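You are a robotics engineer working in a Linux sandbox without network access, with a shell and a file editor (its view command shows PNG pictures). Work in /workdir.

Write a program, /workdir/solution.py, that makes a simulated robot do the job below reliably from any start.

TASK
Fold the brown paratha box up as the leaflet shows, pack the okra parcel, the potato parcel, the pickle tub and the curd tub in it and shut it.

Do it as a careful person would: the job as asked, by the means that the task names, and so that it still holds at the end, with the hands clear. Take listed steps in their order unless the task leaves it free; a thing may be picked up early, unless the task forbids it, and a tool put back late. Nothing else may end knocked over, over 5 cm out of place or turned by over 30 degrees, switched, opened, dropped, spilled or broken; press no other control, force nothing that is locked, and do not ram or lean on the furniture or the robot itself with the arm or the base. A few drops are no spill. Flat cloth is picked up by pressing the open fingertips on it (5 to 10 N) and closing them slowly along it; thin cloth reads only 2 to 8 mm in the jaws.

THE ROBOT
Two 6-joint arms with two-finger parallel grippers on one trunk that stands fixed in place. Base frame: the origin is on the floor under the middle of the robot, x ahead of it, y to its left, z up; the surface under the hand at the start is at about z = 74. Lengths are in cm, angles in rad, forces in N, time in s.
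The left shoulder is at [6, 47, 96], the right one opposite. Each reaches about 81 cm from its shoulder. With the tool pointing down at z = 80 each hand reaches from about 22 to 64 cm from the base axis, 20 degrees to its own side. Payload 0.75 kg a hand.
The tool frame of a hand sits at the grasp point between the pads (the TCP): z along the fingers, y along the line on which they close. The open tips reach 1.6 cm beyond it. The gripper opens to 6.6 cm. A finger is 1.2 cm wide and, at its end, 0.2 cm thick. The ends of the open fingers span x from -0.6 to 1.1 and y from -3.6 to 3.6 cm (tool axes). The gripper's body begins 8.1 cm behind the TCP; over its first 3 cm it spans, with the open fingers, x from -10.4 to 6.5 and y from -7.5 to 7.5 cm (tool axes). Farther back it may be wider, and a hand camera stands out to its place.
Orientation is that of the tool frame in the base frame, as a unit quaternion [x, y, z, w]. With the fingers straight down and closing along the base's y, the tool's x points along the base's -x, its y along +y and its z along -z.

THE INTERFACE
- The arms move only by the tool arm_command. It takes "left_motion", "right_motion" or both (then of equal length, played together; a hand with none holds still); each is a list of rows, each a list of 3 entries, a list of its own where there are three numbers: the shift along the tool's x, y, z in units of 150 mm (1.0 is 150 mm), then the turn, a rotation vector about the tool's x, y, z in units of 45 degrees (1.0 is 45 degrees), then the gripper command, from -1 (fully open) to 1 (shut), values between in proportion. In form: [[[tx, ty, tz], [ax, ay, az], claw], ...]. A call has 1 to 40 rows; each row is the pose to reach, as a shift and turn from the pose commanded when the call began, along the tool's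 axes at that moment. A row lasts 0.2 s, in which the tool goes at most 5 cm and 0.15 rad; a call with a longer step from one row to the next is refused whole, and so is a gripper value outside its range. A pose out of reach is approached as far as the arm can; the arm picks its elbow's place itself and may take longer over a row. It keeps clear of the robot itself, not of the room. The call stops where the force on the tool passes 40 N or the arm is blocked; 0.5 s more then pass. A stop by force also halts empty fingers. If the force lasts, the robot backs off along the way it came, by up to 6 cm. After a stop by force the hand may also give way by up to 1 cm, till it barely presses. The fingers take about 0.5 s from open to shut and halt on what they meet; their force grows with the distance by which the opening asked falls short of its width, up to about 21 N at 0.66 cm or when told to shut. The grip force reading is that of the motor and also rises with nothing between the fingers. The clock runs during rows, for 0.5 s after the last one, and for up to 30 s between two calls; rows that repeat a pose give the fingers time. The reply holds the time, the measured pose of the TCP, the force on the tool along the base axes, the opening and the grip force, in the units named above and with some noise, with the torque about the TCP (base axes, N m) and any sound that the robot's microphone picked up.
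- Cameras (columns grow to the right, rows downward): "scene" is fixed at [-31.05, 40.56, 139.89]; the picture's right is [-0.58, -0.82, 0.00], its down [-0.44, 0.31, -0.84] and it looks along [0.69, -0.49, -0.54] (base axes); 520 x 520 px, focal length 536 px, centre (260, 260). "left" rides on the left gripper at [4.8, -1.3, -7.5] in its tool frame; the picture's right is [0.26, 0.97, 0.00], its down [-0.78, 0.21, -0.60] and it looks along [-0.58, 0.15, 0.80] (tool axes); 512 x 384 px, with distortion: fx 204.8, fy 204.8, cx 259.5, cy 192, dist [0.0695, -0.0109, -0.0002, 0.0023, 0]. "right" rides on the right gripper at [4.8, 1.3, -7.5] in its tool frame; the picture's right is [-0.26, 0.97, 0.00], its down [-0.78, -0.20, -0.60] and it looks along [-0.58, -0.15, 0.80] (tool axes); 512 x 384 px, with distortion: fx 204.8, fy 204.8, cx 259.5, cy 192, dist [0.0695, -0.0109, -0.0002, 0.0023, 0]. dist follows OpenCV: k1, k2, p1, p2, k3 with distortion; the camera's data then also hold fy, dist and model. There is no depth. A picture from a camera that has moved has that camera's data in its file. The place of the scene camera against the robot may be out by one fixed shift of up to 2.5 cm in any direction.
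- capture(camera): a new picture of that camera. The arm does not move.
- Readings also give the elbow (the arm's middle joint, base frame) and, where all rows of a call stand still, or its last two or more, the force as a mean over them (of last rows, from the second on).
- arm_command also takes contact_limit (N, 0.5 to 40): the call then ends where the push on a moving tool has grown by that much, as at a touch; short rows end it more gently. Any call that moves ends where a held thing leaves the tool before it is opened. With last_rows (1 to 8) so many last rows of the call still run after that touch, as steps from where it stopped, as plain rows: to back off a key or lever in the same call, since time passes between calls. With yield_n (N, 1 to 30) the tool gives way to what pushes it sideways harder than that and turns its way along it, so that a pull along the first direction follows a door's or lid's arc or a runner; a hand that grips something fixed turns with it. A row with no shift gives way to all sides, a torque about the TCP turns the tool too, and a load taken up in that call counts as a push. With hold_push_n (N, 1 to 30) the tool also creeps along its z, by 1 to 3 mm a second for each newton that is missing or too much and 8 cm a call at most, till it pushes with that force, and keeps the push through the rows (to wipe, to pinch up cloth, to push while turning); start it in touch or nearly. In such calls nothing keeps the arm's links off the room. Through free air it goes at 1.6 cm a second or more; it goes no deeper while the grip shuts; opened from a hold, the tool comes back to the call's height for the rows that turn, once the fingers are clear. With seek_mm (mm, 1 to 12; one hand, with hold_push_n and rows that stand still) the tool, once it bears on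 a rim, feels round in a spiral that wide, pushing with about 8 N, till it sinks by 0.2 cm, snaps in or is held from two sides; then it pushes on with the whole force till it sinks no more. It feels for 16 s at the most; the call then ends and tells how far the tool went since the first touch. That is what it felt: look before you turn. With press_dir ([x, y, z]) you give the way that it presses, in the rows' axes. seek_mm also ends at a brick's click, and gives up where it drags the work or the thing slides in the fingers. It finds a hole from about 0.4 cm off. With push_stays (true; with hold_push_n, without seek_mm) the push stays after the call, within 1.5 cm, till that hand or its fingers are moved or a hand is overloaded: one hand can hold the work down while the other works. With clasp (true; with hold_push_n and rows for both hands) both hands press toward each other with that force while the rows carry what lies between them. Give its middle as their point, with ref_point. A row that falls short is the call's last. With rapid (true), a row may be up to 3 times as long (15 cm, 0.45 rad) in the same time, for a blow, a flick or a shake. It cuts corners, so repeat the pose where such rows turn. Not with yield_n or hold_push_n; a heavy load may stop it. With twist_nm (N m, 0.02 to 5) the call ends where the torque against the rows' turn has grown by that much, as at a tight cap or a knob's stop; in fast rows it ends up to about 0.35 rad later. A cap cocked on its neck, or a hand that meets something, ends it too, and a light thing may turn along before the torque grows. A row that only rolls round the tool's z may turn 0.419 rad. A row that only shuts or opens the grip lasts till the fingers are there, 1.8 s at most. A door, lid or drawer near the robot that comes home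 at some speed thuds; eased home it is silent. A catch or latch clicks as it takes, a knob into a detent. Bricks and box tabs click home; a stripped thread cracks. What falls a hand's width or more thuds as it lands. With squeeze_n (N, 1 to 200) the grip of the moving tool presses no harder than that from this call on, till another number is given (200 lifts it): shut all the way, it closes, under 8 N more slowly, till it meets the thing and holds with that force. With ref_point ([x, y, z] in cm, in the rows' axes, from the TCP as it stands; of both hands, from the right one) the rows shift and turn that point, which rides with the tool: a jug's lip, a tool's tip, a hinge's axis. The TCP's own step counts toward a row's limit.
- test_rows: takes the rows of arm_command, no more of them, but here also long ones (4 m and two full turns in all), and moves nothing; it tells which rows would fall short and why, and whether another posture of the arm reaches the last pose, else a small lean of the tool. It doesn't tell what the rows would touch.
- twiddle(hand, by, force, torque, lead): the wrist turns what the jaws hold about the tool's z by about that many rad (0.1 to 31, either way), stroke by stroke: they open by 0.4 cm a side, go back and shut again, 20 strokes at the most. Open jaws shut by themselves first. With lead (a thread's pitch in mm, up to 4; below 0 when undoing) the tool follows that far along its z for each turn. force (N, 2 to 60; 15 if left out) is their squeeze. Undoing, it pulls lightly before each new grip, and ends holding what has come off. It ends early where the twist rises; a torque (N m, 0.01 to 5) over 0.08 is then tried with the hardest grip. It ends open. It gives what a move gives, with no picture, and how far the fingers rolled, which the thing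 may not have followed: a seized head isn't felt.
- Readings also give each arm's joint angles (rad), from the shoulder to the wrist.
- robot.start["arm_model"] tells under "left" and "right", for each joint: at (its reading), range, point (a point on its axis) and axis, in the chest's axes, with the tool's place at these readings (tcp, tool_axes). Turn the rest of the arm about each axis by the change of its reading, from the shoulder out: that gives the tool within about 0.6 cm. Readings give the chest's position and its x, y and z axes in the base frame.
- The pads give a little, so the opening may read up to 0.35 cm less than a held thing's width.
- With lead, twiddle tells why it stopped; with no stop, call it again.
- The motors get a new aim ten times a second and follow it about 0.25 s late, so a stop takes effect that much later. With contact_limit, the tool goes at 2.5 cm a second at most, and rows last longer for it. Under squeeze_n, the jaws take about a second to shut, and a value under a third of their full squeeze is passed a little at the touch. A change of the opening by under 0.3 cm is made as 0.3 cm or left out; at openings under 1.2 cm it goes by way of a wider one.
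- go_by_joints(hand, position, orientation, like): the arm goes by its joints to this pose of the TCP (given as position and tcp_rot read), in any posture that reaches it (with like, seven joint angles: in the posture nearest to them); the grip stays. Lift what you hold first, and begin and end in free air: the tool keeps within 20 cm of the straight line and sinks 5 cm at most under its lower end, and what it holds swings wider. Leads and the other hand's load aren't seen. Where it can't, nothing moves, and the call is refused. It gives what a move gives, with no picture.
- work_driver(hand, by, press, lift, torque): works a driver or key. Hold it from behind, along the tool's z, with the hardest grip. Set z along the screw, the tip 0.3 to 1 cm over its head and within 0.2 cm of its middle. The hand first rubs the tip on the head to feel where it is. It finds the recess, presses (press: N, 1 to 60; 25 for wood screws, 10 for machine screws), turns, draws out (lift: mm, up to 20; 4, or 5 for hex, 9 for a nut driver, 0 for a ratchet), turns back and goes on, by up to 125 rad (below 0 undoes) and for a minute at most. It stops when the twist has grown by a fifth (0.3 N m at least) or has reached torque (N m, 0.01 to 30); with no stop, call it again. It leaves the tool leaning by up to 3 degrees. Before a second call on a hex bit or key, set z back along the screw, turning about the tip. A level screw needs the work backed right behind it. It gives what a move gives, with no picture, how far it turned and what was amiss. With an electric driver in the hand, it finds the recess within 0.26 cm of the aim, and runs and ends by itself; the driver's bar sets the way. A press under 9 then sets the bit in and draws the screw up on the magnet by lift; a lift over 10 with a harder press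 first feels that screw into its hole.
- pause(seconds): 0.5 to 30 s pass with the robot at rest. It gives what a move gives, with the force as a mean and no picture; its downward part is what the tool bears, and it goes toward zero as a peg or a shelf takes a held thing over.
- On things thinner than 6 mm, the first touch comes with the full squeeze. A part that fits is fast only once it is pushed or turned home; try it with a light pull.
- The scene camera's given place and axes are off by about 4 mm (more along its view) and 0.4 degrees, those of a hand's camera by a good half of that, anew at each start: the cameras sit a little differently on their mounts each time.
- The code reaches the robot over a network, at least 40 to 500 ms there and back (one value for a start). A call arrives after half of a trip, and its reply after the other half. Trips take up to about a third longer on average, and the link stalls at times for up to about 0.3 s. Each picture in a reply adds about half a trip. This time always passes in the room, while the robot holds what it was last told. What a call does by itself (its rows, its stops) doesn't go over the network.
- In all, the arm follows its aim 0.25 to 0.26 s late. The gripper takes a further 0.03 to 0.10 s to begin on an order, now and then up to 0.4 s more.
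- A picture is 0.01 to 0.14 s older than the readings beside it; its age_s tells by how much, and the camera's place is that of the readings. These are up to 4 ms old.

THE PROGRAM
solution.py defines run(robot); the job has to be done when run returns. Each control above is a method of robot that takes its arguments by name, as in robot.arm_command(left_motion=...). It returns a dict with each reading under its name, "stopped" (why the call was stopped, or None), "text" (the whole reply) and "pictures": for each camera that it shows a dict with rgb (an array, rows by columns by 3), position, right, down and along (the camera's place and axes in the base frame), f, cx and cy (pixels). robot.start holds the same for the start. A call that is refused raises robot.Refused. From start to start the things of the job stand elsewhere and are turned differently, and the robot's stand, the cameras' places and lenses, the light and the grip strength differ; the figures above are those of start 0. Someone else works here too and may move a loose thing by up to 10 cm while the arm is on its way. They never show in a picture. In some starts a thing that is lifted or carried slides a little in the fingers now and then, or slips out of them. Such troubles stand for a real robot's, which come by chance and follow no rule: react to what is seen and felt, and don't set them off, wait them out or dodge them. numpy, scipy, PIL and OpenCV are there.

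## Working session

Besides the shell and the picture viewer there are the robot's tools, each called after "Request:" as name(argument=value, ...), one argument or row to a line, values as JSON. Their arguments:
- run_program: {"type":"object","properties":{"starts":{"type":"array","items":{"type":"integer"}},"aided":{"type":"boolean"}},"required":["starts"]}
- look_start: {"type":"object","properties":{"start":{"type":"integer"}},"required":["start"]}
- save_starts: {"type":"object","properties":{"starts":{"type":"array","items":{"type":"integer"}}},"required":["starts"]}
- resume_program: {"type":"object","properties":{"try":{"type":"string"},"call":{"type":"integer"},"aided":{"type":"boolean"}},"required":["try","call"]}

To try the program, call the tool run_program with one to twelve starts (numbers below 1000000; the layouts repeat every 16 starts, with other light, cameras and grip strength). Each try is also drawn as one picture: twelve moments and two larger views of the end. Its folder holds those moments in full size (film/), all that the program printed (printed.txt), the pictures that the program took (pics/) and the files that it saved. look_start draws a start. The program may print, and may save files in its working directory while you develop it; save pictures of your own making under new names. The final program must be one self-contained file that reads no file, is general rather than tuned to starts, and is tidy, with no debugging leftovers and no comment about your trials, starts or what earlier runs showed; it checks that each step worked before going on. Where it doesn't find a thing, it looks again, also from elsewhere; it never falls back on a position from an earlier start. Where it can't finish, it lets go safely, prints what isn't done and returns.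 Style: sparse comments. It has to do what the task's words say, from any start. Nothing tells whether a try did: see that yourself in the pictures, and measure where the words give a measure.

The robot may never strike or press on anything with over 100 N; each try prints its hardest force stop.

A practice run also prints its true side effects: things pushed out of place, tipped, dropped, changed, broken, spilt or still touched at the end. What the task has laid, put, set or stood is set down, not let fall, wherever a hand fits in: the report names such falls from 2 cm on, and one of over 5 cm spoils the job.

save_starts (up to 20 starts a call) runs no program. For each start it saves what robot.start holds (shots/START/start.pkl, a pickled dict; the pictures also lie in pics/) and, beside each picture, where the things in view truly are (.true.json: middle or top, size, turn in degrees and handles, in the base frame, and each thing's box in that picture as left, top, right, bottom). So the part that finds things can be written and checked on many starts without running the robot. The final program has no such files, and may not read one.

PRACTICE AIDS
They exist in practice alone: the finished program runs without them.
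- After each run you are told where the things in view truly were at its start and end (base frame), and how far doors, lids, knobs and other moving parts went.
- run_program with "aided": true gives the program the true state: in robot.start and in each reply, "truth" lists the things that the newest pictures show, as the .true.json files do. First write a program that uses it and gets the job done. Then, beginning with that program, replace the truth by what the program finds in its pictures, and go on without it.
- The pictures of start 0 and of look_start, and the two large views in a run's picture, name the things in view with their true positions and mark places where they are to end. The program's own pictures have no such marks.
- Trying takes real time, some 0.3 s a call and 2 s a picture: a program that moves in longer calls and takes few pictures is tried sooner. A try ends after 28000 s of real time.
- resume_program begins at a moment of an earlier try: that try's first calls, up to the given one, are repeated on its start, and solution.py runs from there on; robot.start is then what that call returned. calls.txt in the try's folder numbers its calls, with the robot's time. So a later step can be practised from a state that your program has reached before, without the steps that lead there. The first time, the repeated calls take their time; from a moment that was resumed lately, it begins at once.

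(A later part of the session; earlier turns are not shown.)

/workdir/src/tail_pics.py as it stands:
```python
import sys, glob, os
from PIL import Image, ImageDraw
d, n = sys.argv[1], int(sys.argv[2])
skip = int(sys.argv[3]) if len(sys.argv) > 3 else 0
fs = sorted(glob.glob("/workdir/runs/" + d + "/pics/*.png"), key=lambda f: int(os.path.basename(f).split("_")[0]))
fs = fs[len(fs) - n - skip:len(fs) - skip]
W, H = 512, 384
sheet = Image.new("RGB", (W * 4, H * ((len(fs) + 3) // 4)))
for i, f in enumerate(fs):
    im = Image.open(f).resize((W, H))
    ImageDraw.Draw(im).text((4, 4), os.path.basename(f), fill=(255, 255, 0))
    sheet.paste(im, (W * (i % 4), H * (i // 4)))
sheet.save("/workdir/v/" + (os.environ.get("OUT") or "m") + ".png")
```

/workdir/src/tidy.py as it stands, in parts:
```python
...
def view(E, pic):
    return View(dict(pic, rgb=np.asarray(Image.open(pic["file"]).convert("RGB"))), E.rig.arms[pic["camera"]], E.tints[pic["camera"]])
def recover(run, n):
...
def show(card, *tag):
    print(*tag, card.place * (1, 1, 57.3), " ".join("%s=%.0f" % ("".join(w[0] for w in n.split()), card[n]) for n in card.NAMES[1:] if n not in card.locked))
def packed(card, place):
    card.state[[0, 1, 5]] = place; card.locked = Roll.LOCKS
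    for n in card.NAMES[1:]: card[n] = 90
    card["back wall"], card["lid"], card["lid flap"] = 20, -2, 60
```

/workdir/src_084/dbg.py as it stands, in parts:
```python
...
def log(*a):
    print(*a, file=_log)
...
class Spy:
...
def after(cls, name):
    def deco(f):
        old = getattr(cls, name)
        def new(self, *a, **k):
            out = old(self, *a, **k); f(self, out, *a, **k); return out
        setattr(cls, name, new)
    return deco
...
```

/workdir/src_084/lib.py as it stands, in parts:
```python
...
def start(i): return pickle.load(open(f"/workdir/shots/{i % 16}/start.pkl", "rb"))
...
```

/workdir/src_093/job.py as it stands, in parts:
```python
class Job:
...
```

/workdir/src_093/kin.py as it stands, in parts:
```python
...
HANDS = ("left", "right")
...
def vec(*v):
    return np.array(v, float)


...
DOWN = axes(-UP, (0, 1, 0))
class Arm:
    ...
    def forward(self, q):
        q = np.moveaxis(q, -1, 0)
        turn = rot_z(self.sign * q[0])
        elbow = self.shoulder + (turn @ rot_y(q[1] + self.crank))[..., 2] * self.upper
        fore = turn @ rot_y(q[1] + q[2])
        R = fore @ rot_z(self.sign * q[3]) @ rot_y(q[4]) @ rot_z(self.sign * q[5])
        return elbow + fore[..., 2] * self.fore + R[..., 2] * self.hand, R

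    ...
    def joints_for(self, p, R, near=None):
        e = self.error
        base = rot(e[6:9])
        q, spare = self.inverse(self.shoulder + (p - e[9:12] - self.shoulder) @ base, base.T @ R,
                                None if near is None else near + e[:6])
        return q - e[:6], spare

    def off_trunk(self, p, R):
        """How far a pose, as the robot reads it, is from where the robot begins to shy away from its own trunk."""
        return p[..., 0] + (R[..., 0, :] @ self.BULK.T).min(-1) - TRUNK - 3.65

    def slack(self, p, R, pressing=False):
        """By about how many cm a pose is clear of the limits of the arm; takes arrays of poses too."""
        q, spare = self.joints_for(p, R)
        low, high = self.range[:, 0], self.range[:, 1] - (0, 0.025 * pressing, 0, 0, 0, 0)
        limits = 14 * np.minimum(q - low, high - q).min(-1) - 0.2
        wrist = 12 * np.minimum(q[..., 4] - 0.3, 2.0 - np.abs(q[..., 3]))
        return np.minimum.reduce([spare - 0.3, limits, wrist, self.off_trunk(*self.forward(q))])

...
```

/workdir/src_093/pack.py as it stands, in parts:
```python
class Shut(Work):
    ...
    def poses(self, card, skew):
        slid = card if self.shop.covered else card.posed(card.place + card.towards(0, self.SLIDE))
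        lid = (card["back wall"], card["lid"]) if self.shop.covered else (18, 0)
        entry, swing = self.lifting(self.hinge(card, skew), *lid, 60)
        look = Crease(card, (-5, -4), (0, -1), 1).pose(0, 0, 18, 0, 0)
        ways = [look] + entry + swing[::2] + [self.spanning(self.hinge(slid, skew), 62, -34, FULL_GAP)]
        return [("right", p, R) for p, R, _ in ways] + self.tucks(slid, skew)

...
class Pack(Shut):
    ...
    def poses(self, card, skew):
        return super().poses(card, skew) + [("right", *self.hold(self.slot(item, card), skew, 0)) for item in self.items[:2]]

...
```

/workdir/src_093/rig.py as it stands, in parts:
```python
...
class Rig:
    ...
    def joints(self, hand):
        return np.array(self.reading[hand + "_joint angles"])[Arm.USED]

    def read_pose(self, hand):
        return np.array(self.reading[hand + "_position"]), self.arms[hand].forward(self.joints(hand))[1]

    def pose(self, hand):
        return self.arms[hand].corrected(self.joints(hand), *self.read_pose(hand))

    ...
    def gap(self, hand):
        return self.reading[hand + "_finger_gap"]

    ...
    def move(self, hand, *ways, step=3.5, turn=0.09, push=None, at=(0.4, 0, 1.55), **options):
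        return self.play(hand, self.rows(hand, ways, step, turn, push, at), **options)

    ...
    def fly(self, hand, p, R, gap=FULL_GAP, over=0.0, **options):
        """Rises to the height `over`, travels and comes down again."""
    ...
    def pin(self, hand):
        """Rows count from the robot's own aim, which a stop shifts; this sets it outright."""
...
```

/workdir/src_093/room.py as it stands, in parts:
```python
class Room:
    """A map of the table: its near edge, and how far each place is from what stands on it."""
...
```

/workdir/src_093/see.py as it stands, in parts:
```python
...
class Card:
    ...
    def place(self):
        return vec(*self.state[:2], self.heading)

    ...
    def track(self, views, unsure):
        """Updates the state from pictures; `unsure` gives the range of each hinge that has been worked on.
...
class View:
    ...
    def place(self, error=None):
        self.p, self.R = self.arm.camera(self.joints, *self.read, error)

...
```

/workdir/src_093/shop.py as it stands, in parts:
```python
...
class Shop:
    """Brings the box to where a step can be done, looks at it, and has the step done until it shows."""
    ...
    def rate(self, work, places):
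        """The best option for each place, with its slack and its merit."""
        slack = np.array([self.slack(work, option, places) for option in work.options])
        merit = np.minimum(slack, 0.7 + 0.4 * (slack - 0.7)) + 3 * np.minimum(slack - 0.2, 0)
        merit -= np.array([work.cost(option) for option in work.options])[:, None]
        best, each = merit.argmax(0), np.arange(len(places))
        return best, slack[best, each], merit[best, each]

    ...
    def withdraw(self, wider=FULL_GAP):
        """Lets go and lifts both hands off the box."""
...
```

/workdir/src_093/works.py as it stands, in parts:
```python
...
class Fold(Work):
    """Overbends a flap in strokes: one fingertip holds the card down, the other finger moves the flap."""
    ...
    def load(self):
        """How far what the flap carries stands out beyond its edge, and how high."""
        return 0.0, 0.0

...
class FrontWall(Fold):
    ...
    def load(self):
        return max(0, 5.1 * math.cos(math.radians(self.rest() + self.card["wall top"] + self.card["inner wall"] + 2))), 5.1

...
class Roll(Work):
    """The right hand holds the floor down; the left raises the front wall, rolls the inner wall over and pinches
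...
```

```bash
cd /workdir/src; sed -n 1,190p works.py
```

```text
def flap_edge(width, angle):
    """The outer lower edge of a raised flap: how far out from its crease and how high."""
    a = math.radians(angle)
    return vec(width * math.cos(a) + 0.1 * math.sin(a), width * math.sin(a) - 0.1 * math.cos(a) + 0.1)


class Fold(Work):
    """Overbends a flap in strokes: one fingertip holds the card down, the other finger moves the flap."""

    LEAN, HAIR, tries = 41, 0.014, 20

    def __init__(self, shop, name, middle, out, side, width, peak, enough, spots):
        self.name, self.middle, self.out, self.side = name, middle, out, side
        self.width, self.peak, self.enough, self.spots = width, peak, enough, spots
        self.title, self.unsure, self.shapes = "fold the " + name, {name: (0, 111)}, [{name: 20}, {name: 90}]
        self.options = list(itertools.product((0, 10, -10, 20, -20), spots))
        self.stance = max(3.2, 0.5 - flap_edge(width, peak) @ (1, math.tan(math.radians(self.LEAN))))
        self.reached = self.began = self.strokes = 0
        super().__init__(shop)

    def cost(self, option):
        return super().cost(option) + 0.15 * self.spots.index(option[1])

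    def crease(self, card, skew, spot):
        return Crease(card, np.add(self.middle, spot * np.abs(self.out[::-1])), self.out, self.side, skew)

    def poses(self, card, *option):
        k, out = self.crease(card, *option), flap_edge(self.width, self.rest())[0]
        clear, lean = (0.4, -2.2) if self.flat() else (0.9, 0)
        poses = [k.pose(0, 1, 14, 0, FULL_GAP), k.pose(1, out + clear, 0.2, lean, FULL_GAP)]
        poses += [k.pose(-1, -inside, 0.2, lean, gap)
                  for inside, lean, gap in ((1, 14, 6), (3, 24, 6), (1, 38, 5.5), (3, self.LEAN, 5), (self.stance + 0.4, self.LEAN, 1))]
        return [(self.hand, p, R) for p, R, _ in poses]

    def rest(self):
        return self.card[self.name] if self.card[self.name] > 6 else 0

    def load(self):
        """How far what the flap carries stands out beyond its edge, and how high."""
        return 0.0, 0.0

    def flat(self):
        return flap_edge(self.width, self.rest())[1] + self.load()[1] < 0.9

    def done(self):
        overbent = self.reached > self.peak - 12 or self.began > self.enough
        return overbent and self.rest() > self.enough - 7 * (self.strokes > 1)

    def gained(self):
        return self.rest() > self.began + 5

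    def do(self, *option):
        k, rest, flat = self.crease(self.card, *option), self.rest(), self.flat()
        self.began, self.trim = rest, np.zeros(3)
        inside, depth = self.pick(k, rest) if flat else self.take(k, rest)
        if rest and not flat:
            self.reached = self.bend(k, rest, inside, depth)
        else:
            self.reached = self.swing(k, rest + (16 if flat else 3), inside, depth) if self.rig.squeeze(self.hand) > 2.5 else 0
        self.strokes += self.reached > self.peak - 12
        self.card[self.name] = max(rest, 0.61 * (self.reached - 16))
        if self.reached > 130:
            self.shop.touched({name: (-84, 0) for name, panel in Card.PANELS.items() if panel[0] == self.name})
        self.release(k, self.shop.aside(self, option)[1:])

    def pick(self, k, rest):
        """Pinches a flat flap by its edge, with the outer fingertip a hair above the table, and lifts it a little."""
        rig, hand, (out, depth), lean = self.rig, self.hand, flap_edge(self.width, rest), -2.2
        self.go(*(k.pose(1, out + 0.4, height, lean, FULL_GAP) for height in (2.5, 0.45)), within=0.1, squeeze_n=200)
        inside, table = rig.gap(hand) - out - 0.4, np.inf
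        for force in (6, 14):
            self.bear(k, [k.pose(-1, -inside, 0.17, lean, rig.gap(hand), FULL_GAP)] * 2, -force * UP)
        for _ in range(9):
            outer, inner = self.tip(k, 1)[1], self.tip(k, -1)[1]
            if inner > 0.9:
                raise Balked
            table = min(table, outer)
            if outer > table + self.HAIR and inner - outer < 0.2:
                break
            lean += max(0.2, 5 * (inner - outer - 0.135 + self.HAIR))
            self.bear(k, [k.pose(-1, -inside, 0.17, lean, rig.gap(hand), FULL_GAP)], -20 * UP)
        inside, push = -self.tip(k, -1)[0], -20 * UP - 6 * k.out
        gap = inside + out
        for _ in range(3):
            self.bear(k, [k.pose(-1, -inside, 0.17, lean, gap, gap - 0.55)] * 3, push, squeeze_n=8)
            gap = rig.gap(hand)
            if rig.squeeze(hand) > 3.5:
                break
        k.point = k.point + (self.tip(k, 1)[0] - out + 0.05) * k.out
        inside = -self.tip(k, -1)[0]
        self.bear(k, [k.pose(-1, -inside, 0.17, lean + more, gap, gap - 0.6) for more in (0.4, 0.8, 1.3, 2, 3, 5, 7.5)], push, turn=0.14)
        return inside, depth

    def take(self, k, rest):
        """Sets the fingers astride the flap; tells how far inside the one stands and how deep the other has the edge."""
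        rig, hand = self.rig, self.hand
        (out, depth), (overhang, rim) = flap_edge(self.width, rest), self.load()
        gap, far = min(FULL_GAP, out + self.stance), max(out, 0.1) + overhang
        self.go(*(k.pose(1, far + 0.9, height, 0, gap) for height in (depth + rim + 2.5, 0.8)), squeeze_n=200)
        self.go(k.pose(1, far - 0.2, min(0.6, depth + rim - 0.5), 0, gap), step=0.45)
        k.point = k.point + min(self.tip(k, 1)[0] - far - 0.05, 0.2) * k.out
        inside = rig.gap(hand) - far
        for force in (6, 12):
            self.bear(k, [k.pose(-1, -inside, 0.17, 0, rig.gap(hand), gap)] * 2, -force * UP)
        if depth < 1.5:
            self.bear(k, [k.pose(-1, -inside, 0.17, 0, inside + out, inside + out - 0.6)] * 3, -18 * UP, squeeze_n=6)
            k.point = k.point + (self.tip(k, 1)[0] - out + 0.05) * k.out
        if self.tip(k, -1)[1] > 0.9:
            raise Balked
        return -self.tip(k, -1)[0], depth - self.tip(k, 1)[1]

    def arc(self, k, angles, inside, depth, nip):
        """Poses that lean the hand inwards and close it as the flap goes over, short of where its edge would jam."""
        steps = []
        for angle in angles:
            reach = flap_edge(self.width, angle) + (inside, -0.17)
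            span, slope = np.linalg.norm(reach), math.degrees(math.atan2(reach[1], reach[0]))
            lean = max(slope - math.degrees(math.asin(min(1, depth / span))), angle - 80, 0)
            if lean > self.LEAN and angle - self.LEAN < 42:
                break
            lean = min(lean, self.LEAN)
            gap = span * math.cos(math.radians(slope - lean))
            if angle > 90 + lean:
                gap = (inside * math.sin(math.radians(angle)) + 0.17) / math.sin(math.radians(angle - lean))
            steps.append((angle, k.pose(-1, -inside, 0.17, lean, gap, max(0.01, gap - nip))))
        return steps

    def swing(self, k, first, inside, depth):
        """One quick stroke with the edge pinched; tells the angle reached."""
        angles, ways = zip(*self.arc(k, [*np.arange(first, 42, 8), 44, 47, 50, 53], inside, depth, 0.8))
        self.bear(k, ways, -26 * UP - 4 * k.out, step=2, turn=0.14, squeeze_n=8, carrying=True)
        return angles[-1] if self.rig.squeeze(self.hand) > 1 else 20

    def bend(self, k, rest, inside, depth):
        """A slow stroke, till the flap jams or has gone far enough; tells the angle reached, which the inner finger bounds."""
        rig, gentle = self.rig, inside < 2.15
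        last = min(self.peak, 40 + 24 * inside if gentle else 180)
        steps = self.arc(k, np.arange(rest + 3, last + 1, 3.0), inside, depth, 0.8 if gentle else 0.35)
        reached, least = rest, np.inf
        for group in np.array_split(np.arange(len(steps)), len(steps) // 4 or 1) if steps else ():
            angles, ways = zip(*(steps[i] for i in group))
            if not self.bear(k, ways, -26 * UP - 4 * k.out, 0.5, squeeze_n=12 if gentle else 200):
                break
            lag = (rig.pose(self.hand)[0] - rig.goal(self.hand)[0]) @ k.out
            if angles[-1] < 105 and lag > least + 0.45:
                break
            reached, least = angles[-1], min(least, lag)
        return min(reached, 120 + 12 * inside)

    def release(self, k, away):
        """Lets the flap spring back; the inner fingertip holds the box meanwhile, unless the flap lies on it."""
        rig, hand = self.rig, self.hand
        along, fingers, gap = self.tip(k, -1)[0], rig.pose(hand)[1][:, 2], rig.gap(hand)
        lean = min(self.LEAN, math.degrees(math.atan2(fingers @ k.out, -fingers[2])))
        if gap > 1.6:
            self.bear(k, [k.pose(-1, along, 0.17, lean, wider) for wider in np.arange(FULL_GAP, min(gap, 6.5), -0.4)[::-1]], -18 * UP)
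            ways = [k.pose(-1, along - 0.2, 1.5, lean, FULL_GAP)]
        else:
            ways = [k.pose(-1, along, 0.9, lean, gap, rig.opening[hand])] * 2
            ways += [k.pose(-1, along, 0.9, lean, wider) for wider in np.arange(FULL_GAP, gap + 0.6, -0.8)[::-1]]
            ways += [k.pose(-1, along, 1.0, max(0, min(lean, self.rest() - 80)), FULL_GAP)]
        self.move(*ways, k.pose(-1, along + 0.3, 8 + 0.6 * self.load()[1], 0, FULL_GAP), away)


class FrontWall(Fold):
    """Raises the front wall, with its inner wall already bent, far enough for a finger to get under it."""

    def __init__(self, shop):
        super().__init__(shop, "front wall", (0, 9.95), (0, 1), -1, 5.72, 68, 22, (-2, 0, 2))
        self.unsure = {"front wall": (0, 60), "left side": (62, 100), "right side": (62, 100)}
        self.shapes = [{}]

    def load(self):
        return max(0, 5.1 * math.cos(math.radians(self.rest() + self.card["wall top"] + self.card["inner wall"] + 2))), 5.1

    def done(self):
        return self.rest() > self.enough


class Ear(Work):
    """Turns an ear in: one fingertip stands inside the corner, the other sweeps round it."""

    ANCHOR, PEAK, BEHIND = vec(-2.3, -2.6), 135, [(3.7, 0.1), (2.9, 1.5), (1.6, 2.7)]
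    options = [(0, 1), (0, -1)]

    def __init__(self, shop, sx, sy):
        self.signs, side = vec(sx, sy), "left" if sx > 0 else "right"
        self.name = "%s %s ear" % (side, "front" if sy > 0 else "back")
```

```bash
cd /workdir; python3 src/tail_pics.py 093_start307 12; ls runs/093_start307/film
```

```text
00_0s.png
01_45s.png
02_86s.png
03_123s.png
04_172s.png
05_242s.png
06_339s.png
07_467s.png
08_644s.png
09_758s.png
10_886s.png
11_1026s.png
```

View /workdir/v/m.png

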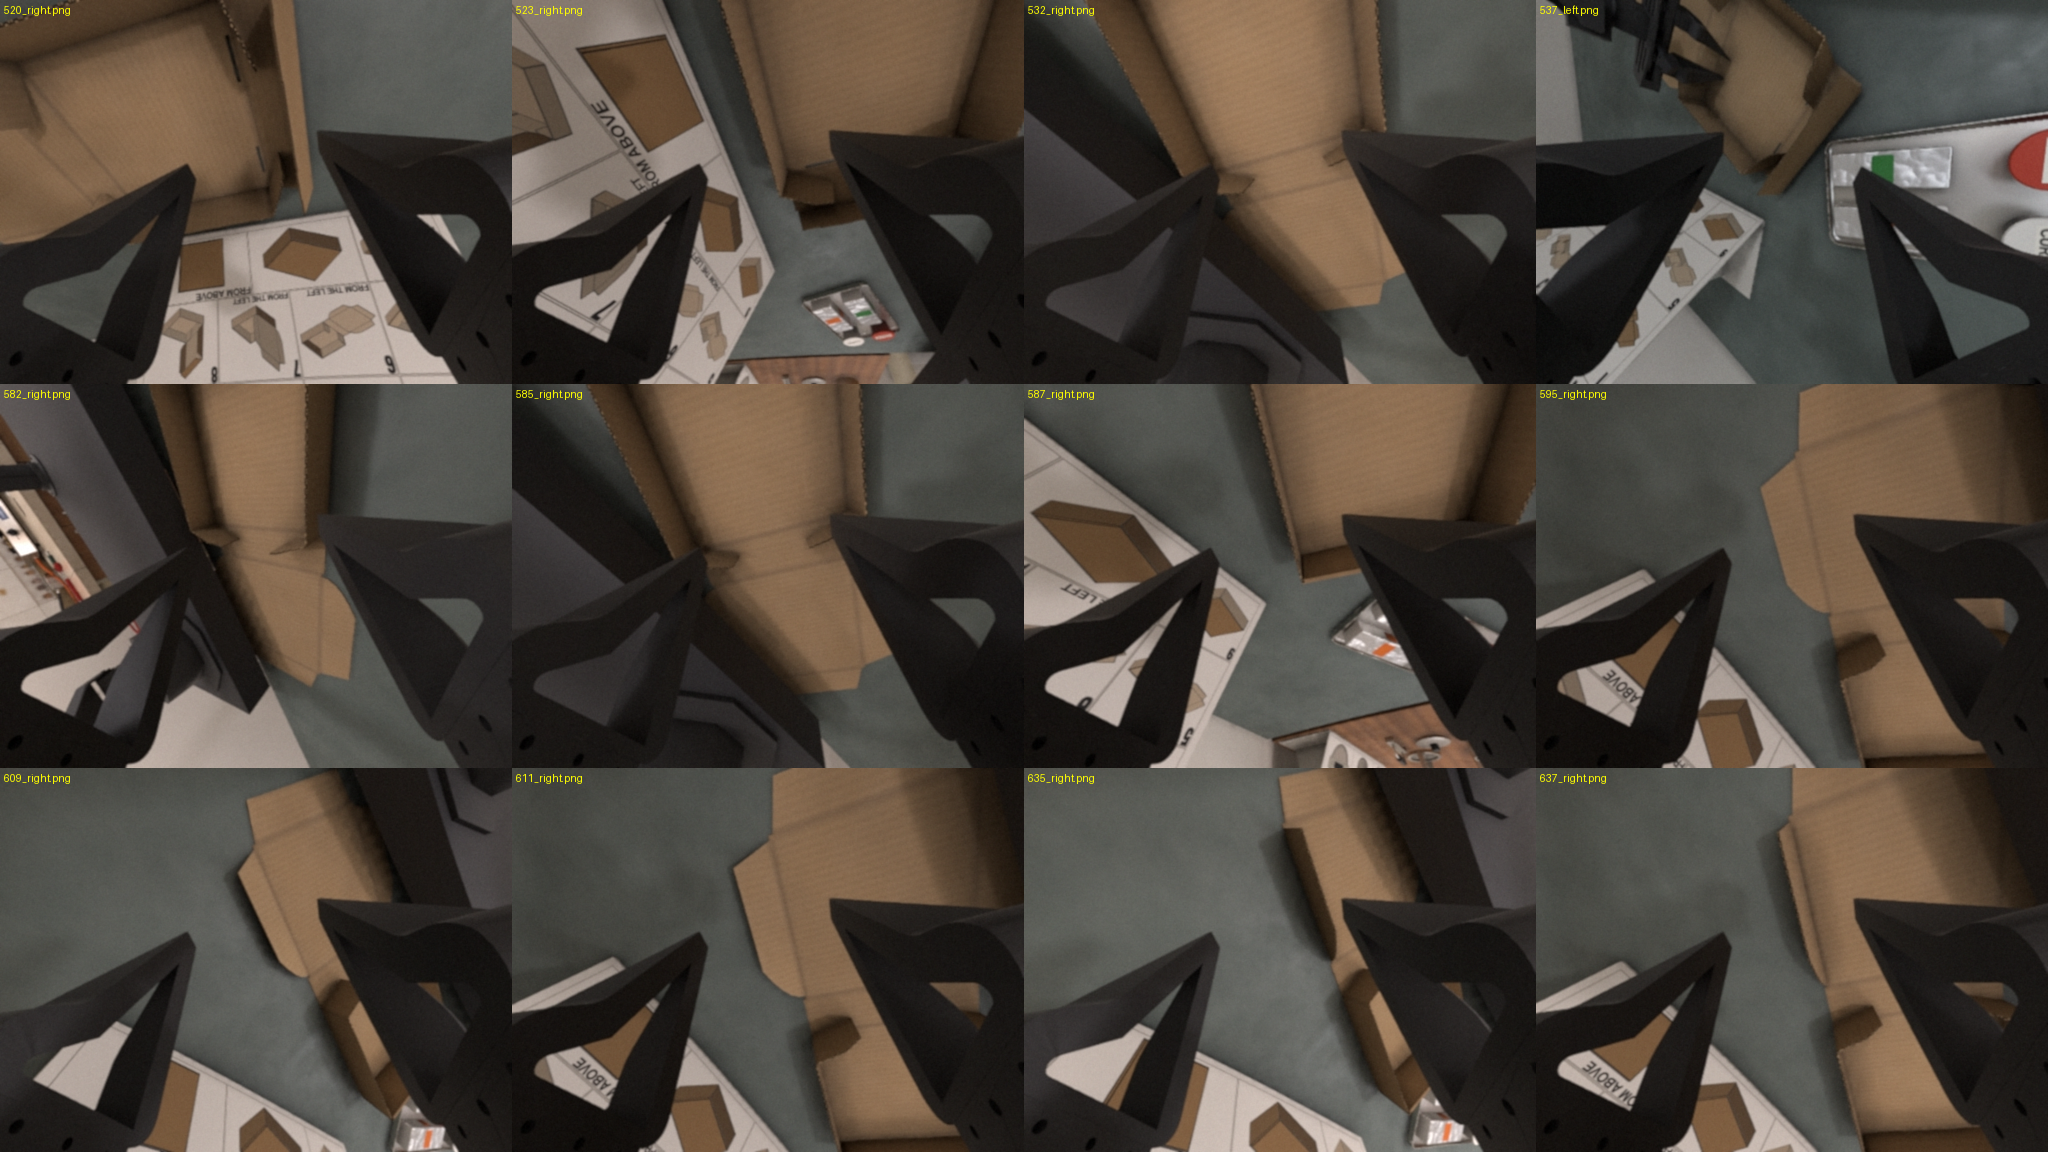

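View /workdir/runs/093_start307/film.png

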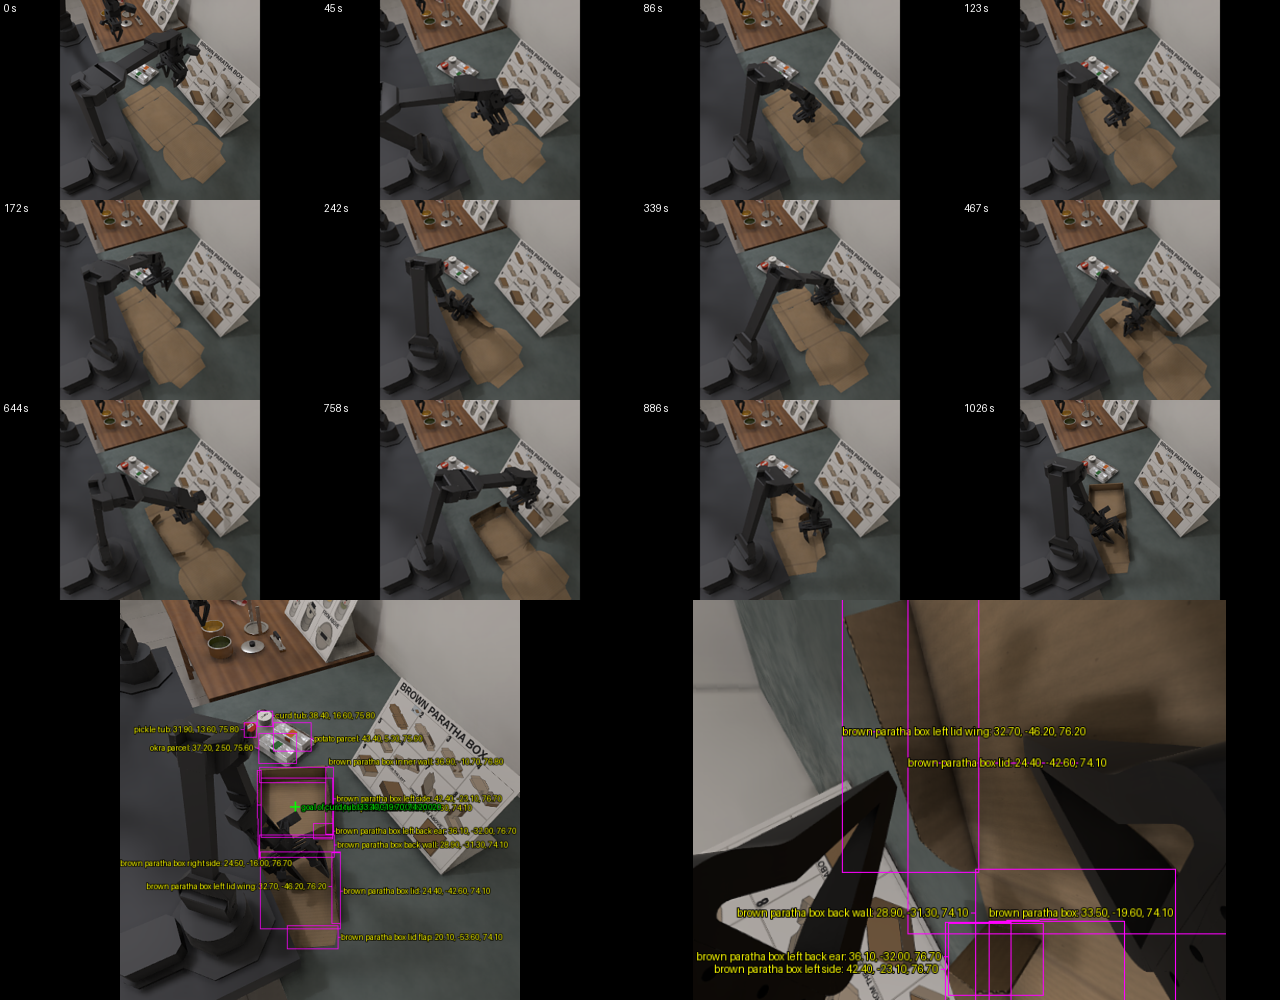

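```bash
cd /workdir/src; cat kin.py | sed -n 60,175p; cat > u7.py <<'EOF'
from tidy import *
rig, E, P, room = recover(93, 307); card = E.card; K = {p["k"]: p for p in P}
packed(card, (33.3, -19.8, -0.37)); card["back wall"] = card["lid"] = card["lid flap"] = 0
card["left back ear"] = card["right back ear"] = 69; card["left lid wing"] = card["right lid wing"] = 0
for k in (595, 609, 611, 635, 637):
    v = view(E, K[k]); share = card.track([v], {"left lid wing": (0, 111)}); show(card, k, "%.2f" % share, K[k]["joints"], rig.arms["right"].forward(K[k]["joints"])[0])
pickle.dump(card.state, open("/tmp/c307.pkl", "wb"))
print(rig.arms["right"].range.T)
shop = Shop(rig, E, room)
w = Fold(shop, "left lid wing", (9.24, -26.5), (1, 0), 1, 4.52, 174, 88, (0, 2, -2))
b, s, m = shop.rate(w, card.place[None]); print(w.options[b[0]], s, m)
for opt in w.options[:9:3]:
    print(opt)
    for h, p, R in w.poses(card, *opt):
        a = rig.arms[h]; q = a.joints_for(p, R)[0]; print("  ", p, q, "slack %.1f trunk %.1f" % (a.slack(p, R, True), a.off_trunk(p, R)))
EOF
time python3 u7.py
```

```text
def wrap(a):
    return (a + math.pi) % (2 * math.pi) - math.pi


def axes(z, y):
    """Tool orientation with the fingers along z, closing as nearly as possible along y."""
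    z = unit(z)
    y = unit(np.asarray(y, float) - z * np.dot(y, z))
    return np.column_stack([np.cross(y, z), y, z])


DOWN = axes(-UP, (0, 1, 0))


class Arm:
    """Kinematics of one arm; `error` holds joint offsets, base turn and shift, camera turn and shift."""

    USED = [0, 1, 3, 4, 5, 6]
    STIFFNESS = np.array([7000.0, 24000.0, 20000.0, 12000.0, 16000.0, 3000.0])
    BULK = np.array([(-8.4, 0, -11.5), (3.35, 0, -8.7), (0, 0, -16.1)]
                    + [(x, sign * y, z) for x, y, z in ((0.25, 4.5, -6.2), (0, 4.8, -9.4), (0.2, 1.4, -0.4)) for sign in (1, -1)])

    def __init__(self, hand, start):
        model = start["arm_model"][hand]
        points = np.array(model["point"])
        self.sign = -1.0 if hand == "left" else 1.0
        self.shoulder = points[1] + np.round(start["chest position"], 1)
        self.upper = np.linalg.norm(points[3] - points[1])
        self.fore = np.linalg.norm(points[5] - points[3])
        self.hand = np.linalg.norm(np.array(model["tcp"]) - points[5])
        elbow = points[3] - points[1]
        heading = self.sign * model["at"][0]
        reach = elbow[0] * math.cos(heading) + elbow[1] * math.sin(heading)
        self.crank = math.atan2(reach, elbow[2]) - model["at"][1]
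        self.range = np.array(model["range"])[self.USED]
        self.error = np.zeros(18)

    def forward(self, q):
        q = np.moveaxis(q, -1, 0)
        turn = rot_z(self.sign * q[0])
        elbow = self.shoulder + (turn @ rot_y(q[1] + self.crank))[..., 2] * self.upper
        fore = turn @ rot_y(q[1] + q[2])
        R = fore @ rot_z(self.sign * q[3]) @ rot_y(q[4]) @ rot_z(self.sign * q[5])
        return elbow + fore[..., 2] * self.fore + R[..., 2] * self.hand, R

    def inverse(self, p, R, near=None):
        """Joint angles with the elbow up, and the reach that is left over."""
        d = p - R[..., 2] * self.hand - self.shoulder
        heading, slope = np.arctan2(d[..., 1], d[..., 0]), np.arctan2(np.hypot(d[..., 0], d[..., 1]), d[..., 2])
        spare = self.upper + self.fore - np.linalg.norm(d, axis=-1)
        far = self.upper + self.fore - np.maximum(spare, 0.15)
        inner = [np.arccos(np.clip((a * a + far * far - b * b) / (2 * a * far), -1, 1))
                 for a, b in ((self.upper, self.fore), (self.fore, self.upper))]
        lift, fore = slope - inner[0] - self.crank, slope + inner[1]
        W = (rot_z(heading) @ rot_y(fore)).swapaxes(-1, -2) @ R
        roll, spin = np.arctan2(W[..., 1, 2], W[..., 0, 2]), np.arctan2(W[..., 2, 1], -W[..., 2, 0])
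        bend = np.arccos(np.clip(W[..., 2, 2], -1, 1))
        q = np.stack([self.sign * heading, lift, fore - lift, self.sign * roll, bend, self.sign * spin], -1)
        if near is not None:
            flipped = np.r_[q[:3], q[3] + math.pi, -bend, q[5] + math.pi]
            q = min((near + wrap(o - near) for o in (q, flipped)), key=lambda o: np.abs(o - near).sum())
        return q, spare

    def give(self, q, force, at):
        """How far the soft joints must be driven past q to push with this force at a point of the tool."""
        p, R = self.forward(q)
        moved = [self.forward(q + d) for d in 1e-5 * np.eye(6)]
        return np.array([force @ (p1 - p + (R1 - R) @ at) for p1, R1 in moved]) / 1e-5 / self.STIFFNESS

    def droop(self, q):
        """How far the joints must be driven past q to bear the weight of the arm, and to overcome their friction."""
        fore = rot_y(q[1] + q[2])
        hand = fore @ rot_z(self.sign * q[3]) @ rot_y(q[4]) * self.hand
        out = vec(self.upper * math.sin(q[1] + self.crank), self.fore * fore[0, 2], hand[0, 2])
        weight = vec(0, -out @ (0.24, 0.5, 0.15), -out @ (0, 0.18, 0.15), 0, 0.27 * hand[2, 0], 0)
        return weight / 1e3, vec(3.2, max(0.72 * abs(weight[1]) - 1.8, 5), 6.2, 2.8, 2.8, 2.3) / 1e3

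    def true_pose(self, q, error=None):
        e = self.error if error is None else error
        p, R = self.forward(q + e[:6])
        base = rot(e[6:9])
        return self.shoulder + base @ (p - self.shoulder) + e[9:12], base @ R

    def joints_for(self, p, R, near=None):
        e = self.error
        base = rot(e[6:9])
        q, spare = self.inverse(self.shoulder + (p - e[9:12] - self.shoulder) @ base, base.T @ R,
                                None if near is None else near + e[:6])
        return q - e[:6], spare

    def off_trunk(self, p, R):
        """How far a pose, as the robot reads it, is from where the robot begins to shy away from its own trunk."""
        return p[..., 0] + (R[..., 0, :] @ self.BULK.T).min(-1) - TRUNK - 3.65

    def slack(self, p, R, pressing=False):
        """By about how many cm a pose is clear of the limits of the arm; takes arrays of poses too."""
        q, spare = self.joints_for(p, R)
        low, high = self.range[:, 0], self.range[:, 1] - (0, 0.025 * pressing, 0, 0, 0, 0)
        limits = 14 * np.minimum(q - low, high - q).min(-1) - 0.2
        wrist = 12 * np.minimum(q[..., 4] - 0.3, 2.0 - np.abs(q[..., 3]))
        return np.minimum.reduce([spare - 0.3, limits, wrist, self.off_trunk(*self.forward(q))])

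    def corrected(self, q, p, R, error=None):
        """The true place of a frame on the gripper that reads as (p, R) at joint angles q."""
        p0, R0 = self.forward(q)
        p1, R1 = self.true_pose(q, error)
        return p1 + R1 @ R0.T @ (p - p0), R1 @ R0.T @ R

    def camera(self, q, p, R, error=None):
        e = self.error if error is None else error
        p, R = self.corrected(q, p, R, e)
        return p + R @ e[15:18], R @ rot(e[12:15])
calibrated 18 [ 36.27 -30.17   0.23]
595 1.00 [ 0.12  0.09  2.07 -0.31  1.13 -0.97] [ 37.31 -48.6   89.37] [ 35.08 -21.39 -16.51] bw=-0 l=-1 lf=-0 lbe=69 llw=1 rbe=69 rlw=0
609 1.00 [-0.08  0.76  1.1  -0.12  1.96 -1.24] [ 47.02 -52.7   89.5 ] [ 34.36 -21.21 -16.7 ] bw=-0 l=-0 lf=-0 lbe=69 llw=21 rbe=69 rlw=0
611 0.99 [ 0.13  0.07  2.1  -0.3   1.13 -0.95] [ 36.39 -48.33  89.38] [ 34.49 -21.23 -16.95] bw=-0 l=-1 lf=-0 lbe=69 llw=20 rbe=69 rlw=0
635 0.95 [-0.05  0.75  1.12 -0.09  1.95 -1.19] [ 46.69 -50.75  89.53] [ 34.1  -20.67 -21.25] bw=-1 l=-1 lf=-0 lbe=69 llw=77 rbe=69 rlw=0
637 1.00 [ 0.2   0.05  2.14 -0.27  1.16 -0.82] [ 34.63 -46.06  89.35] [ 34.18 -20.56 -21.07] bw=-1 l=-1 lf=-0 lbe=69 llw=77 rbe=69 rlw=0
[[-3.05 -1.82  0.03 -3.05 -1.83 -3.05]
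 [ 3.05  1.22  3.11  3.05  2.2   3.05]]
(20, 2) [0.2] [-0.76]
(0, 0)
   [ 34.36 -48.6   89.55] [-0.06 -0.09  2.25  0.05  0.97 -1.25] slack 8.0 trunk 8.8
   [ 32.23 -47.78  75.75] [-0.03  0.27  2.45  0.05  0.41 -1.23] slack 1.3 trunk 6.7
   [ 34.86 -48.79  76.43] [-0.01  0.24  2.51 -0.42  0.17 -0.74] slack -1.6 trunk 7.3
   [ 32.59 -47.92  76.84] [ 0.1   0.19  2.7  -2.13  0.21  1.07] slack -1.6 trunk 3.9
   [ 33.62 -48.32  77.11] [ 0.19  0.29  2.78 -2.5   0.59  1.54] slack -6.0 trunk 3.3
   [ 31.44 -47.47  77.01] [ 0.31  0.34  2.86 -2.47  0.75  1.66] slack -5.7 trunk 0.5
   [ 28.35 -46.28  75.7 ] [ 0.49  0.47  2.93 -2.42  0.88  1.84] slack -5.0 trunk -2.6
(10, 0)
   [ 34.27 -48.81  89.54] [ 0.04 -0.05  2.21 -0.14  1.04 -1.04] slack 8.9 trunk 9.3
   [ 32.15 -47.99  75.74] [ 0.08  0.3   2.4  -0.26  0.52 -0.83] slack 2.6 trunk 7.2
   [ 34.78 -49.01  76.42] [ 0.11  0.27  2.46 -0.75  0.36 -0.31] slack 0.7 trunk 7.9
   [ 32.51 -48.13  76.83] [ 0.24  0.23  2.64 -1.47  0.36  0.55] slack 0.8 trunk 4.4
   [ 33.54 -48.53  77.11] [ 0.33  0.31  2.71 -2.    0.61  1.22] slack 0.0 trunk 4.2
   [ 31.36 -47.69  77.01] [ 0.45  0.35  2.78 -2.01  0.72  1.39] slack -0.2 trunk 1.6
   [ 28.27 -46.5   75.69] [ 0.63  0.44  2.84 -1.99  0.77  1.59] slack -1.6 trunk -1.5
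(-10, 0)
   [ 34.43 -48.4   89.68] [-0.18 -0.11  2.28  0.26  0.94 -1.48] slack 7.6 trunk 8.3
   [ 32.31 -47.58  75.88] [-0.15  0.26  2.48  0.51  0.39 -1.76] slack 1.1 trunk 6.2
   [ 34.9  -48.58  76.56] [-0.14  0.23  2.55  0.98  0.14 -2.25] slack -2.0 trunk 6.8
   [ 32.62 -47.7   76.96] [-0.06  0.18  2.74  2.96  0.22  2.09] slack -11.5 trunk 3.4
   [ 33.62 -48.08  77.22] [-0.    0.3   2.83 -3.02  0.65  1.82] slack -12.2 trunk 2.5
   [ 31.43 -47.24  77.11] [ 0.09  0.36  2.92 -2.94  0.86  1.83] slack -11.2 trunk -0.3
   [ 28.34 -46.05  75.8 ] [ 0.25  0.54  2.99 -2.84  1.09  1.94] slack -10.1 trunk -3.4
real	0m8.746s
user	0m11.609s
sys	0m0.128s
```

View /workdir/runs/093_start307/film/11_1026s.png

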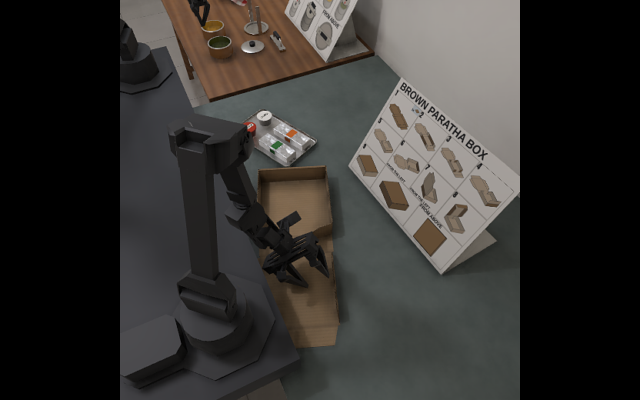

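```bash
cd /workdir/src; cat > probes/stuck.py <<'EOF'


def setup(robot):
    global SPY
    SPY = Spy(robot); job = SPY.job = Job(SPY)
    errors, job.eyes.tints, _, edge, dist = pickle.load(open("/workdir/v/rec93_307.pkl", "rb"))
    for h in HANDS: job.rig.arms[h].error = errors[h]
    room = Room.__new__(Room); room.edge, room.distance = edge, dist
    card = job.eyes.card; card.state = pickle.load(open("/workdir/v/c307.pkl", "rb")); card.locked = Roll.LOCKS
    job.shop = Shop(job.rig, job.eyes, room)
    log(robot.start["text"])
    return job
def full(rig):
    log("   q", rig.joints("right"), [l[:400] for l in rig.reading["text"].split("\n") if not l.startswith(("time", "left_", "right_", "left j", "right j", "chest"))], rig.reading["stopped"])
@after(Rig, "play")
def _(rig, ok, *a, **k): full(rig)
EOF
cp /tmp/c307.pkl /workdir/v/c307.pkl
cat > /tmp/runner.py <<'EOF'
def run(robot):
    job = setup(robot)
    try:
        job.shop.withdraw()
        log("fly", job.rig.fly("right", vec(34.6, -46, 90), DOWN, over=88))
        job.shop.withdraw()
    except Exception as e:
        log("FAIL", repr(e), traceback.format_exc())
    log("END")
EOF
./mk.sh kin.py rig.py see.py eyes.py room.py shop.py works.py items.py pack.py job.py dbg.py probes/stuck.py /tmp/runner.py
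```

```text
(no output)
```

Request:
resume_program(
  try="093_start307",
  call=597,
  aided=true,
)

```text
start 307: the program ran to its end; ended at 955 s after 4 calls; force stops 2, the hardest at 58 N; side effects: none; picture: runs/095_start307/film.png
truly, at the start (base frame, cm): brown paratha box middle [36.3, -29.7, 74.1], turned -166.0 degrees; okra parcel middle [37.1, 1.5, 75.6], turned 24.0 degrees; brown paratha box inside top [36.4, -29.8, 74.2], turned -166.0 degrees; potato parcel middle [43.2, 4.3, 75.6], turned 26.0 degrees; pickle tub middle [31.7, 12.6, 75.8], turned 25.0 degrees; curd tub middle [38.3, 15.6, 75.8], turned 25.0 degrees; brown paratha box back wall middle [39.3, -41.9, 74.1], turned to -0.0 degrees (shut 90.0, open 0.0); brown paratha box left side middle [48.2, -26.8, 74.1], turned to 0.0 degrees (shut 90.0, open 0.0); brown paratha box left back ear middle [51.1, -39.0, 74.1], turned to 0.0 degrees (shut 90.0, open 0.0); leaflet middle [65.5, -32.9, 87.3], turned -85.0 degrees; brown paratha box right side middle [24.5, -32.5, 74.1], turned to 0.0 degrees (shut 90.0, open 0.0); order tray middle [38.1, 7.3, 74.6], turned 25.0 degrees; brown paratha box front wall middle [33.4, -17.4, 74.1], turned to -0.0 degrees (shut 90.0, open 0.0); brown paratha box right back ear middle [27.4, -44.7, 74.1], turned to 0.0 degrees (shut 90.0, open 0.0); brown paratha box left front ear middle [45.2, -14.5, 74.1], turned to -0.0 degrees (shut 90.0, open 0.0); brown paratha box wall top middle [32.7, -14.7, 74.1], turned to -0.0 degrees (shut 90.0, open 0.0)
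truly, at the end (base frame, cm): brown paratha box middle [33.6, -19.7, 74.1], turned 159.0 degrees; okra parcel middle [37.2, 2.5, 75.6], turned 24.0 degrees; brown paratha box inside top [33.5, -19.8, 74.2], turned 159.0 degrees; potato parcel middle [43.4, 5.3, 75.6], turned 26.0 degrees; pickle tub middle [31.9, 13.6, 75.8], turned 25.0 degrees; curd tub middle [38.4, 16.6, 75.8], turned 25.0 degrees; brown paratha box left lid wing middle [32.9, -46.3, 76.2], turned to 99.1 degrees (shut 90.0, open 0.0); brown paratha box left back ear middle [36.3, -32.1, 76.7], turned to 70.1 degrees (shut 90.0, open 0.0); brown paratha box lid middle [24.7, -42.8, 74.1], turned to 0.1 degrees (shut 90.0, open 0.0); brown paratha box back wall middle [29.1, -31.4, 74.1], turned to -0.2 degrees (shut 90.0, open 0.0); brown paratha box lid flap middle [20.5, -53.8, 74.1], turned to 0.5 degrees (shut 90.0, open 0.0); brown paratha box right back ear middle [23.1, -27.2, 76.7], turned to 68.2 degrees (shut 90.0, open 0.0); brown paratha box right lid wing middle [14.0, -39.1, 74.1], turned to 0.7 degrees (shut 90.0, open 0.0); brown paratha box left side middle [42.6, -23.1, 76.7], turned to 89.2 degrees (shut 90.0, open 0.0); leaflet middle [65.5, -32.9, 87.3], turned -85.0 degrees; brown paratha box right side middle [24.6, -16.2, 76.7], turned to 89.1 degrees (shut 90.0, open 0.0)
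truly, parts that move: brown paratha box back wall turns from 90 (shut) to 0 (open) degrees: -0 at the start, -1.5 to 1 on the way, -0.2 at the end; brown paratha box left side turns from 90 (shut) to 0 (open) degrees: 0 at the start, 0 to 166.4 on the way, 89.2 at the end; brown paratha box left back ear turns from 90 (shut) to 0 (open) degrees: 0 at the start, -82 to 135.7 on the way, 70.1 at the end; brown paratha box right side turns from 90 (shut) to 0 (open) degrees: 0 at the start, 0 to 161.2 on the way, 89.1 at the end; brown paratha box front wall turns from 90 (shut) to 0 (open) degrees: -0 at the start, -0.2 to 90.5 on the way, 89.5 at the end; brown paratha box right back ear turns from 90 (shut) to 0 (open) degrees: 0 at the start, -70.9 to 131 on the way, 68.2 at the end; brown paratha box left front ear turns from 90 (shut) to 0 (open) degrees: -0 at the start, -81.3 to 130.2 on the way, 89.6 at the end; brown paratha box wall top turns from 90 (shut) to 0 (open) degrees: -0 at the start, -0.1 to 88.1 on the way, 86.6 at the end
```

```bash
cd /workdir; d=$(ls -d runs/*_start307 | tail -1); echo $d; cut -c1-700 $d/log.txt; cat $d/printed.txt
```

```text
runs/095_start307
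time: 947.8
left_position: [29.17, 38.92, 102.27]
left_tcp_rot: [-0.011, 1.0, 0.016, -0.01]
left_ft_force: [0.2, -1.3, -0.3]
left_torque: [0.02, 0.0, -0.04]
left_finger_gap: 6.51
left_finger_force: 0.1
left_joint angles: [0.353, -0.347, 0.0, 2.053, -0.023, 1.466, 0.377]
left_elbow: [1.61, 48.6, 126.2]
right_position: [28.54, -44.89, 75.56]
right_tcp_rot: [-0.445, 0.816, -0.366, 0.055]
right_ft_force: [5.7, -3.2, 16.4]
right_torque: [-0.23, -0.51, 0.1]
right_finger_gap: 0.67
right_finger_force: 19.5
right_joint angles: [0.74, 0.468, 0.0, 2.658, -1.459, 0.757, 1.196]
right_elbow: [19.91, -34.29, 120.1]
right hand out of reach, approached as far as the arm can: row 1 (row 1: the arm would meet the robot's body; short by 1.0 cm and 0.017 rad)
right joints allow a turn about the tool's z of: [1.745, 0.0]
chest position: [0.01, 0.04, 95.99]
chest axes: [[1.0, 0.0, 0.0], [0.0, 1.0, -0.0002], [0.0, 0.0002, 1.0]]
stops so far: 1, the hardest at 40 N
BALK 0 []
1 t949.1 r 5 at [ 29.17 -44.6   75.46] err [ 0.05 -0.01 -0.79] [-0.  -0.2 -0. ] F [ 6.4 -2.6 18.3] gap 0.7 20.4 right hand out of reach, approached as far as the arm can: row 1 (row 1: the arm would meet the robot's body;  | [33.7, -19.7, 74.1] -21  bw=-1 iw=93 lbe=70 llw=169 ls=89 rbe=68 rs=89
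   q [ 0.74  0.47  2.66 -1.46  0.76  1.2 ] ["right hand out of reach, approached as far as the arm can: row 1 (row 1: the arm would meet the robot's body; short by 1.1 cm and 0.0 rad)", 'stops so far: 1, the hardest at 40 N'] None
2 t950.3 r 6 at [ 30.36 -45.02  76.7 ] err [ 3.   -2.59 -8.3 ] [-1.7 -2.5  0.7] F [ 1.3 -0.9  1.2] gap 4.11 0.1 right hand out of reach, approached as far as the arm can: row 1 (row 1: the arm would meet the robot's body;  stopped in row 2 (right hand): the force on the tool passed its limit at 58 N (the readings are from after the | [33.6, -19.7, 74.1] -21  lbe=70 lfe=90 llw=114 ls=89 rbe=68 rs=89
   q [ 0.72  0.44  2.65 -1.48  0.81  1.18] ["right hand out of reach, approached as far as the arm can: row 1 (row 1: the arm would meet the robot's body; short by 1.7 cm and 0.0 rad)", 'stops so far: 2, the hardest at 58 N', 'stopped in row 2 (right hand): the force on the tool passed its limit at 58 N (the readings are from after the stop); the commanded pose is now the measured one'] stopped in row 2 (right hand): the force on the tool passed its limit at 58 N (the readings are from after the stop); the commanded pose is now the measured one
3 t954.1 r 16 at [ 34.22 -46.14  89.76] err [-0.38 -0.14 -0.24] [ 0.9  0.6 -0.4] F [-3.1 -0.8  0.1] gap 6.55 0.1 | [33.6, -19.7, 74.1] -21  lbe=70 llw=99 ls=89 rbe=68 rs=89
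   q [ 0.01 -0.09  2.24  0.07  0.99  0.03] ['stops so far: 2, the hardest at 58 N'] None
fly True
BALK 4 []
END
```

```bash
cd /workdir/src; grep -n "^TRUNK\|TRUNK =" kin.py; cat > probes/guard.py <<'EOF'
def run(robot):
    job = setup(robot); rig = job.rig; arm = rig.arms["right"]
    def state(tag):
        p, R = rig.read_pose("right"); log(tag, "read", p, "off_trunk %.2f" % arm.off_trunk(p, R), "gap", rig.gap("right"))
    def probe(tag):
        p, R = rig.read_pose("right")
        for d in ((0, 0, 0), (0, 0, 1), (0, 0, 4), (-1, 0, 4), (-2, 0, 4), (-3, 0, 4), (1, 0, 1), (2, 0, 1), (0, 0, 10), (-2, 0, 10), (-3, 0, 10), (-4, 0, 10)):
            r = robot.test_rows(right_motion=[[(R.T @ np.array(d, float) / 15).tolist(), [0, 0, 0], -1]])
            log("   ", tag, d, "model %.1f" % arm.off_trunk(p + d, R), [l[:200] for l in r["text"].split("\n") if not l.startswith(("time", "left_", "right_", "left j", "right j", "chest", "stops"))][:2])
    try:
        state("start"); probe("a")
        p, R = rig.pose("right")
        rig.move("right", (p + (1.5, 0, 1), R), (p + (1.5, 0, 3), R, 6.6), (p + (1.5, 0, 4), R, 6.6)); state("lifted")
        rig.pin("right"); state("pinned"); probe("b")
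        p, R = rig.pose("right")
        rig.move("right", (p + (-6, 0, 0), R), step=2); state("driven in")
        for _ in range(2):
            log("fly", rig.fly("right", vec(34.6, -46, 90), DOWN, over=85)); state("after fly")
            job.shop.withdraw(); state("after withdraw")
    except Exception as e:
        log("FAIL", repr(e), traceback.format_exc())
    log("END")
EOF
./mk.sh kin.py rig.py see.py eyes.py room.py shop.py works.py items.py pack.py job.py dbg.py probes/stuck.py probes/guard.py
```

```text
18:TRUNK = 17.4
```

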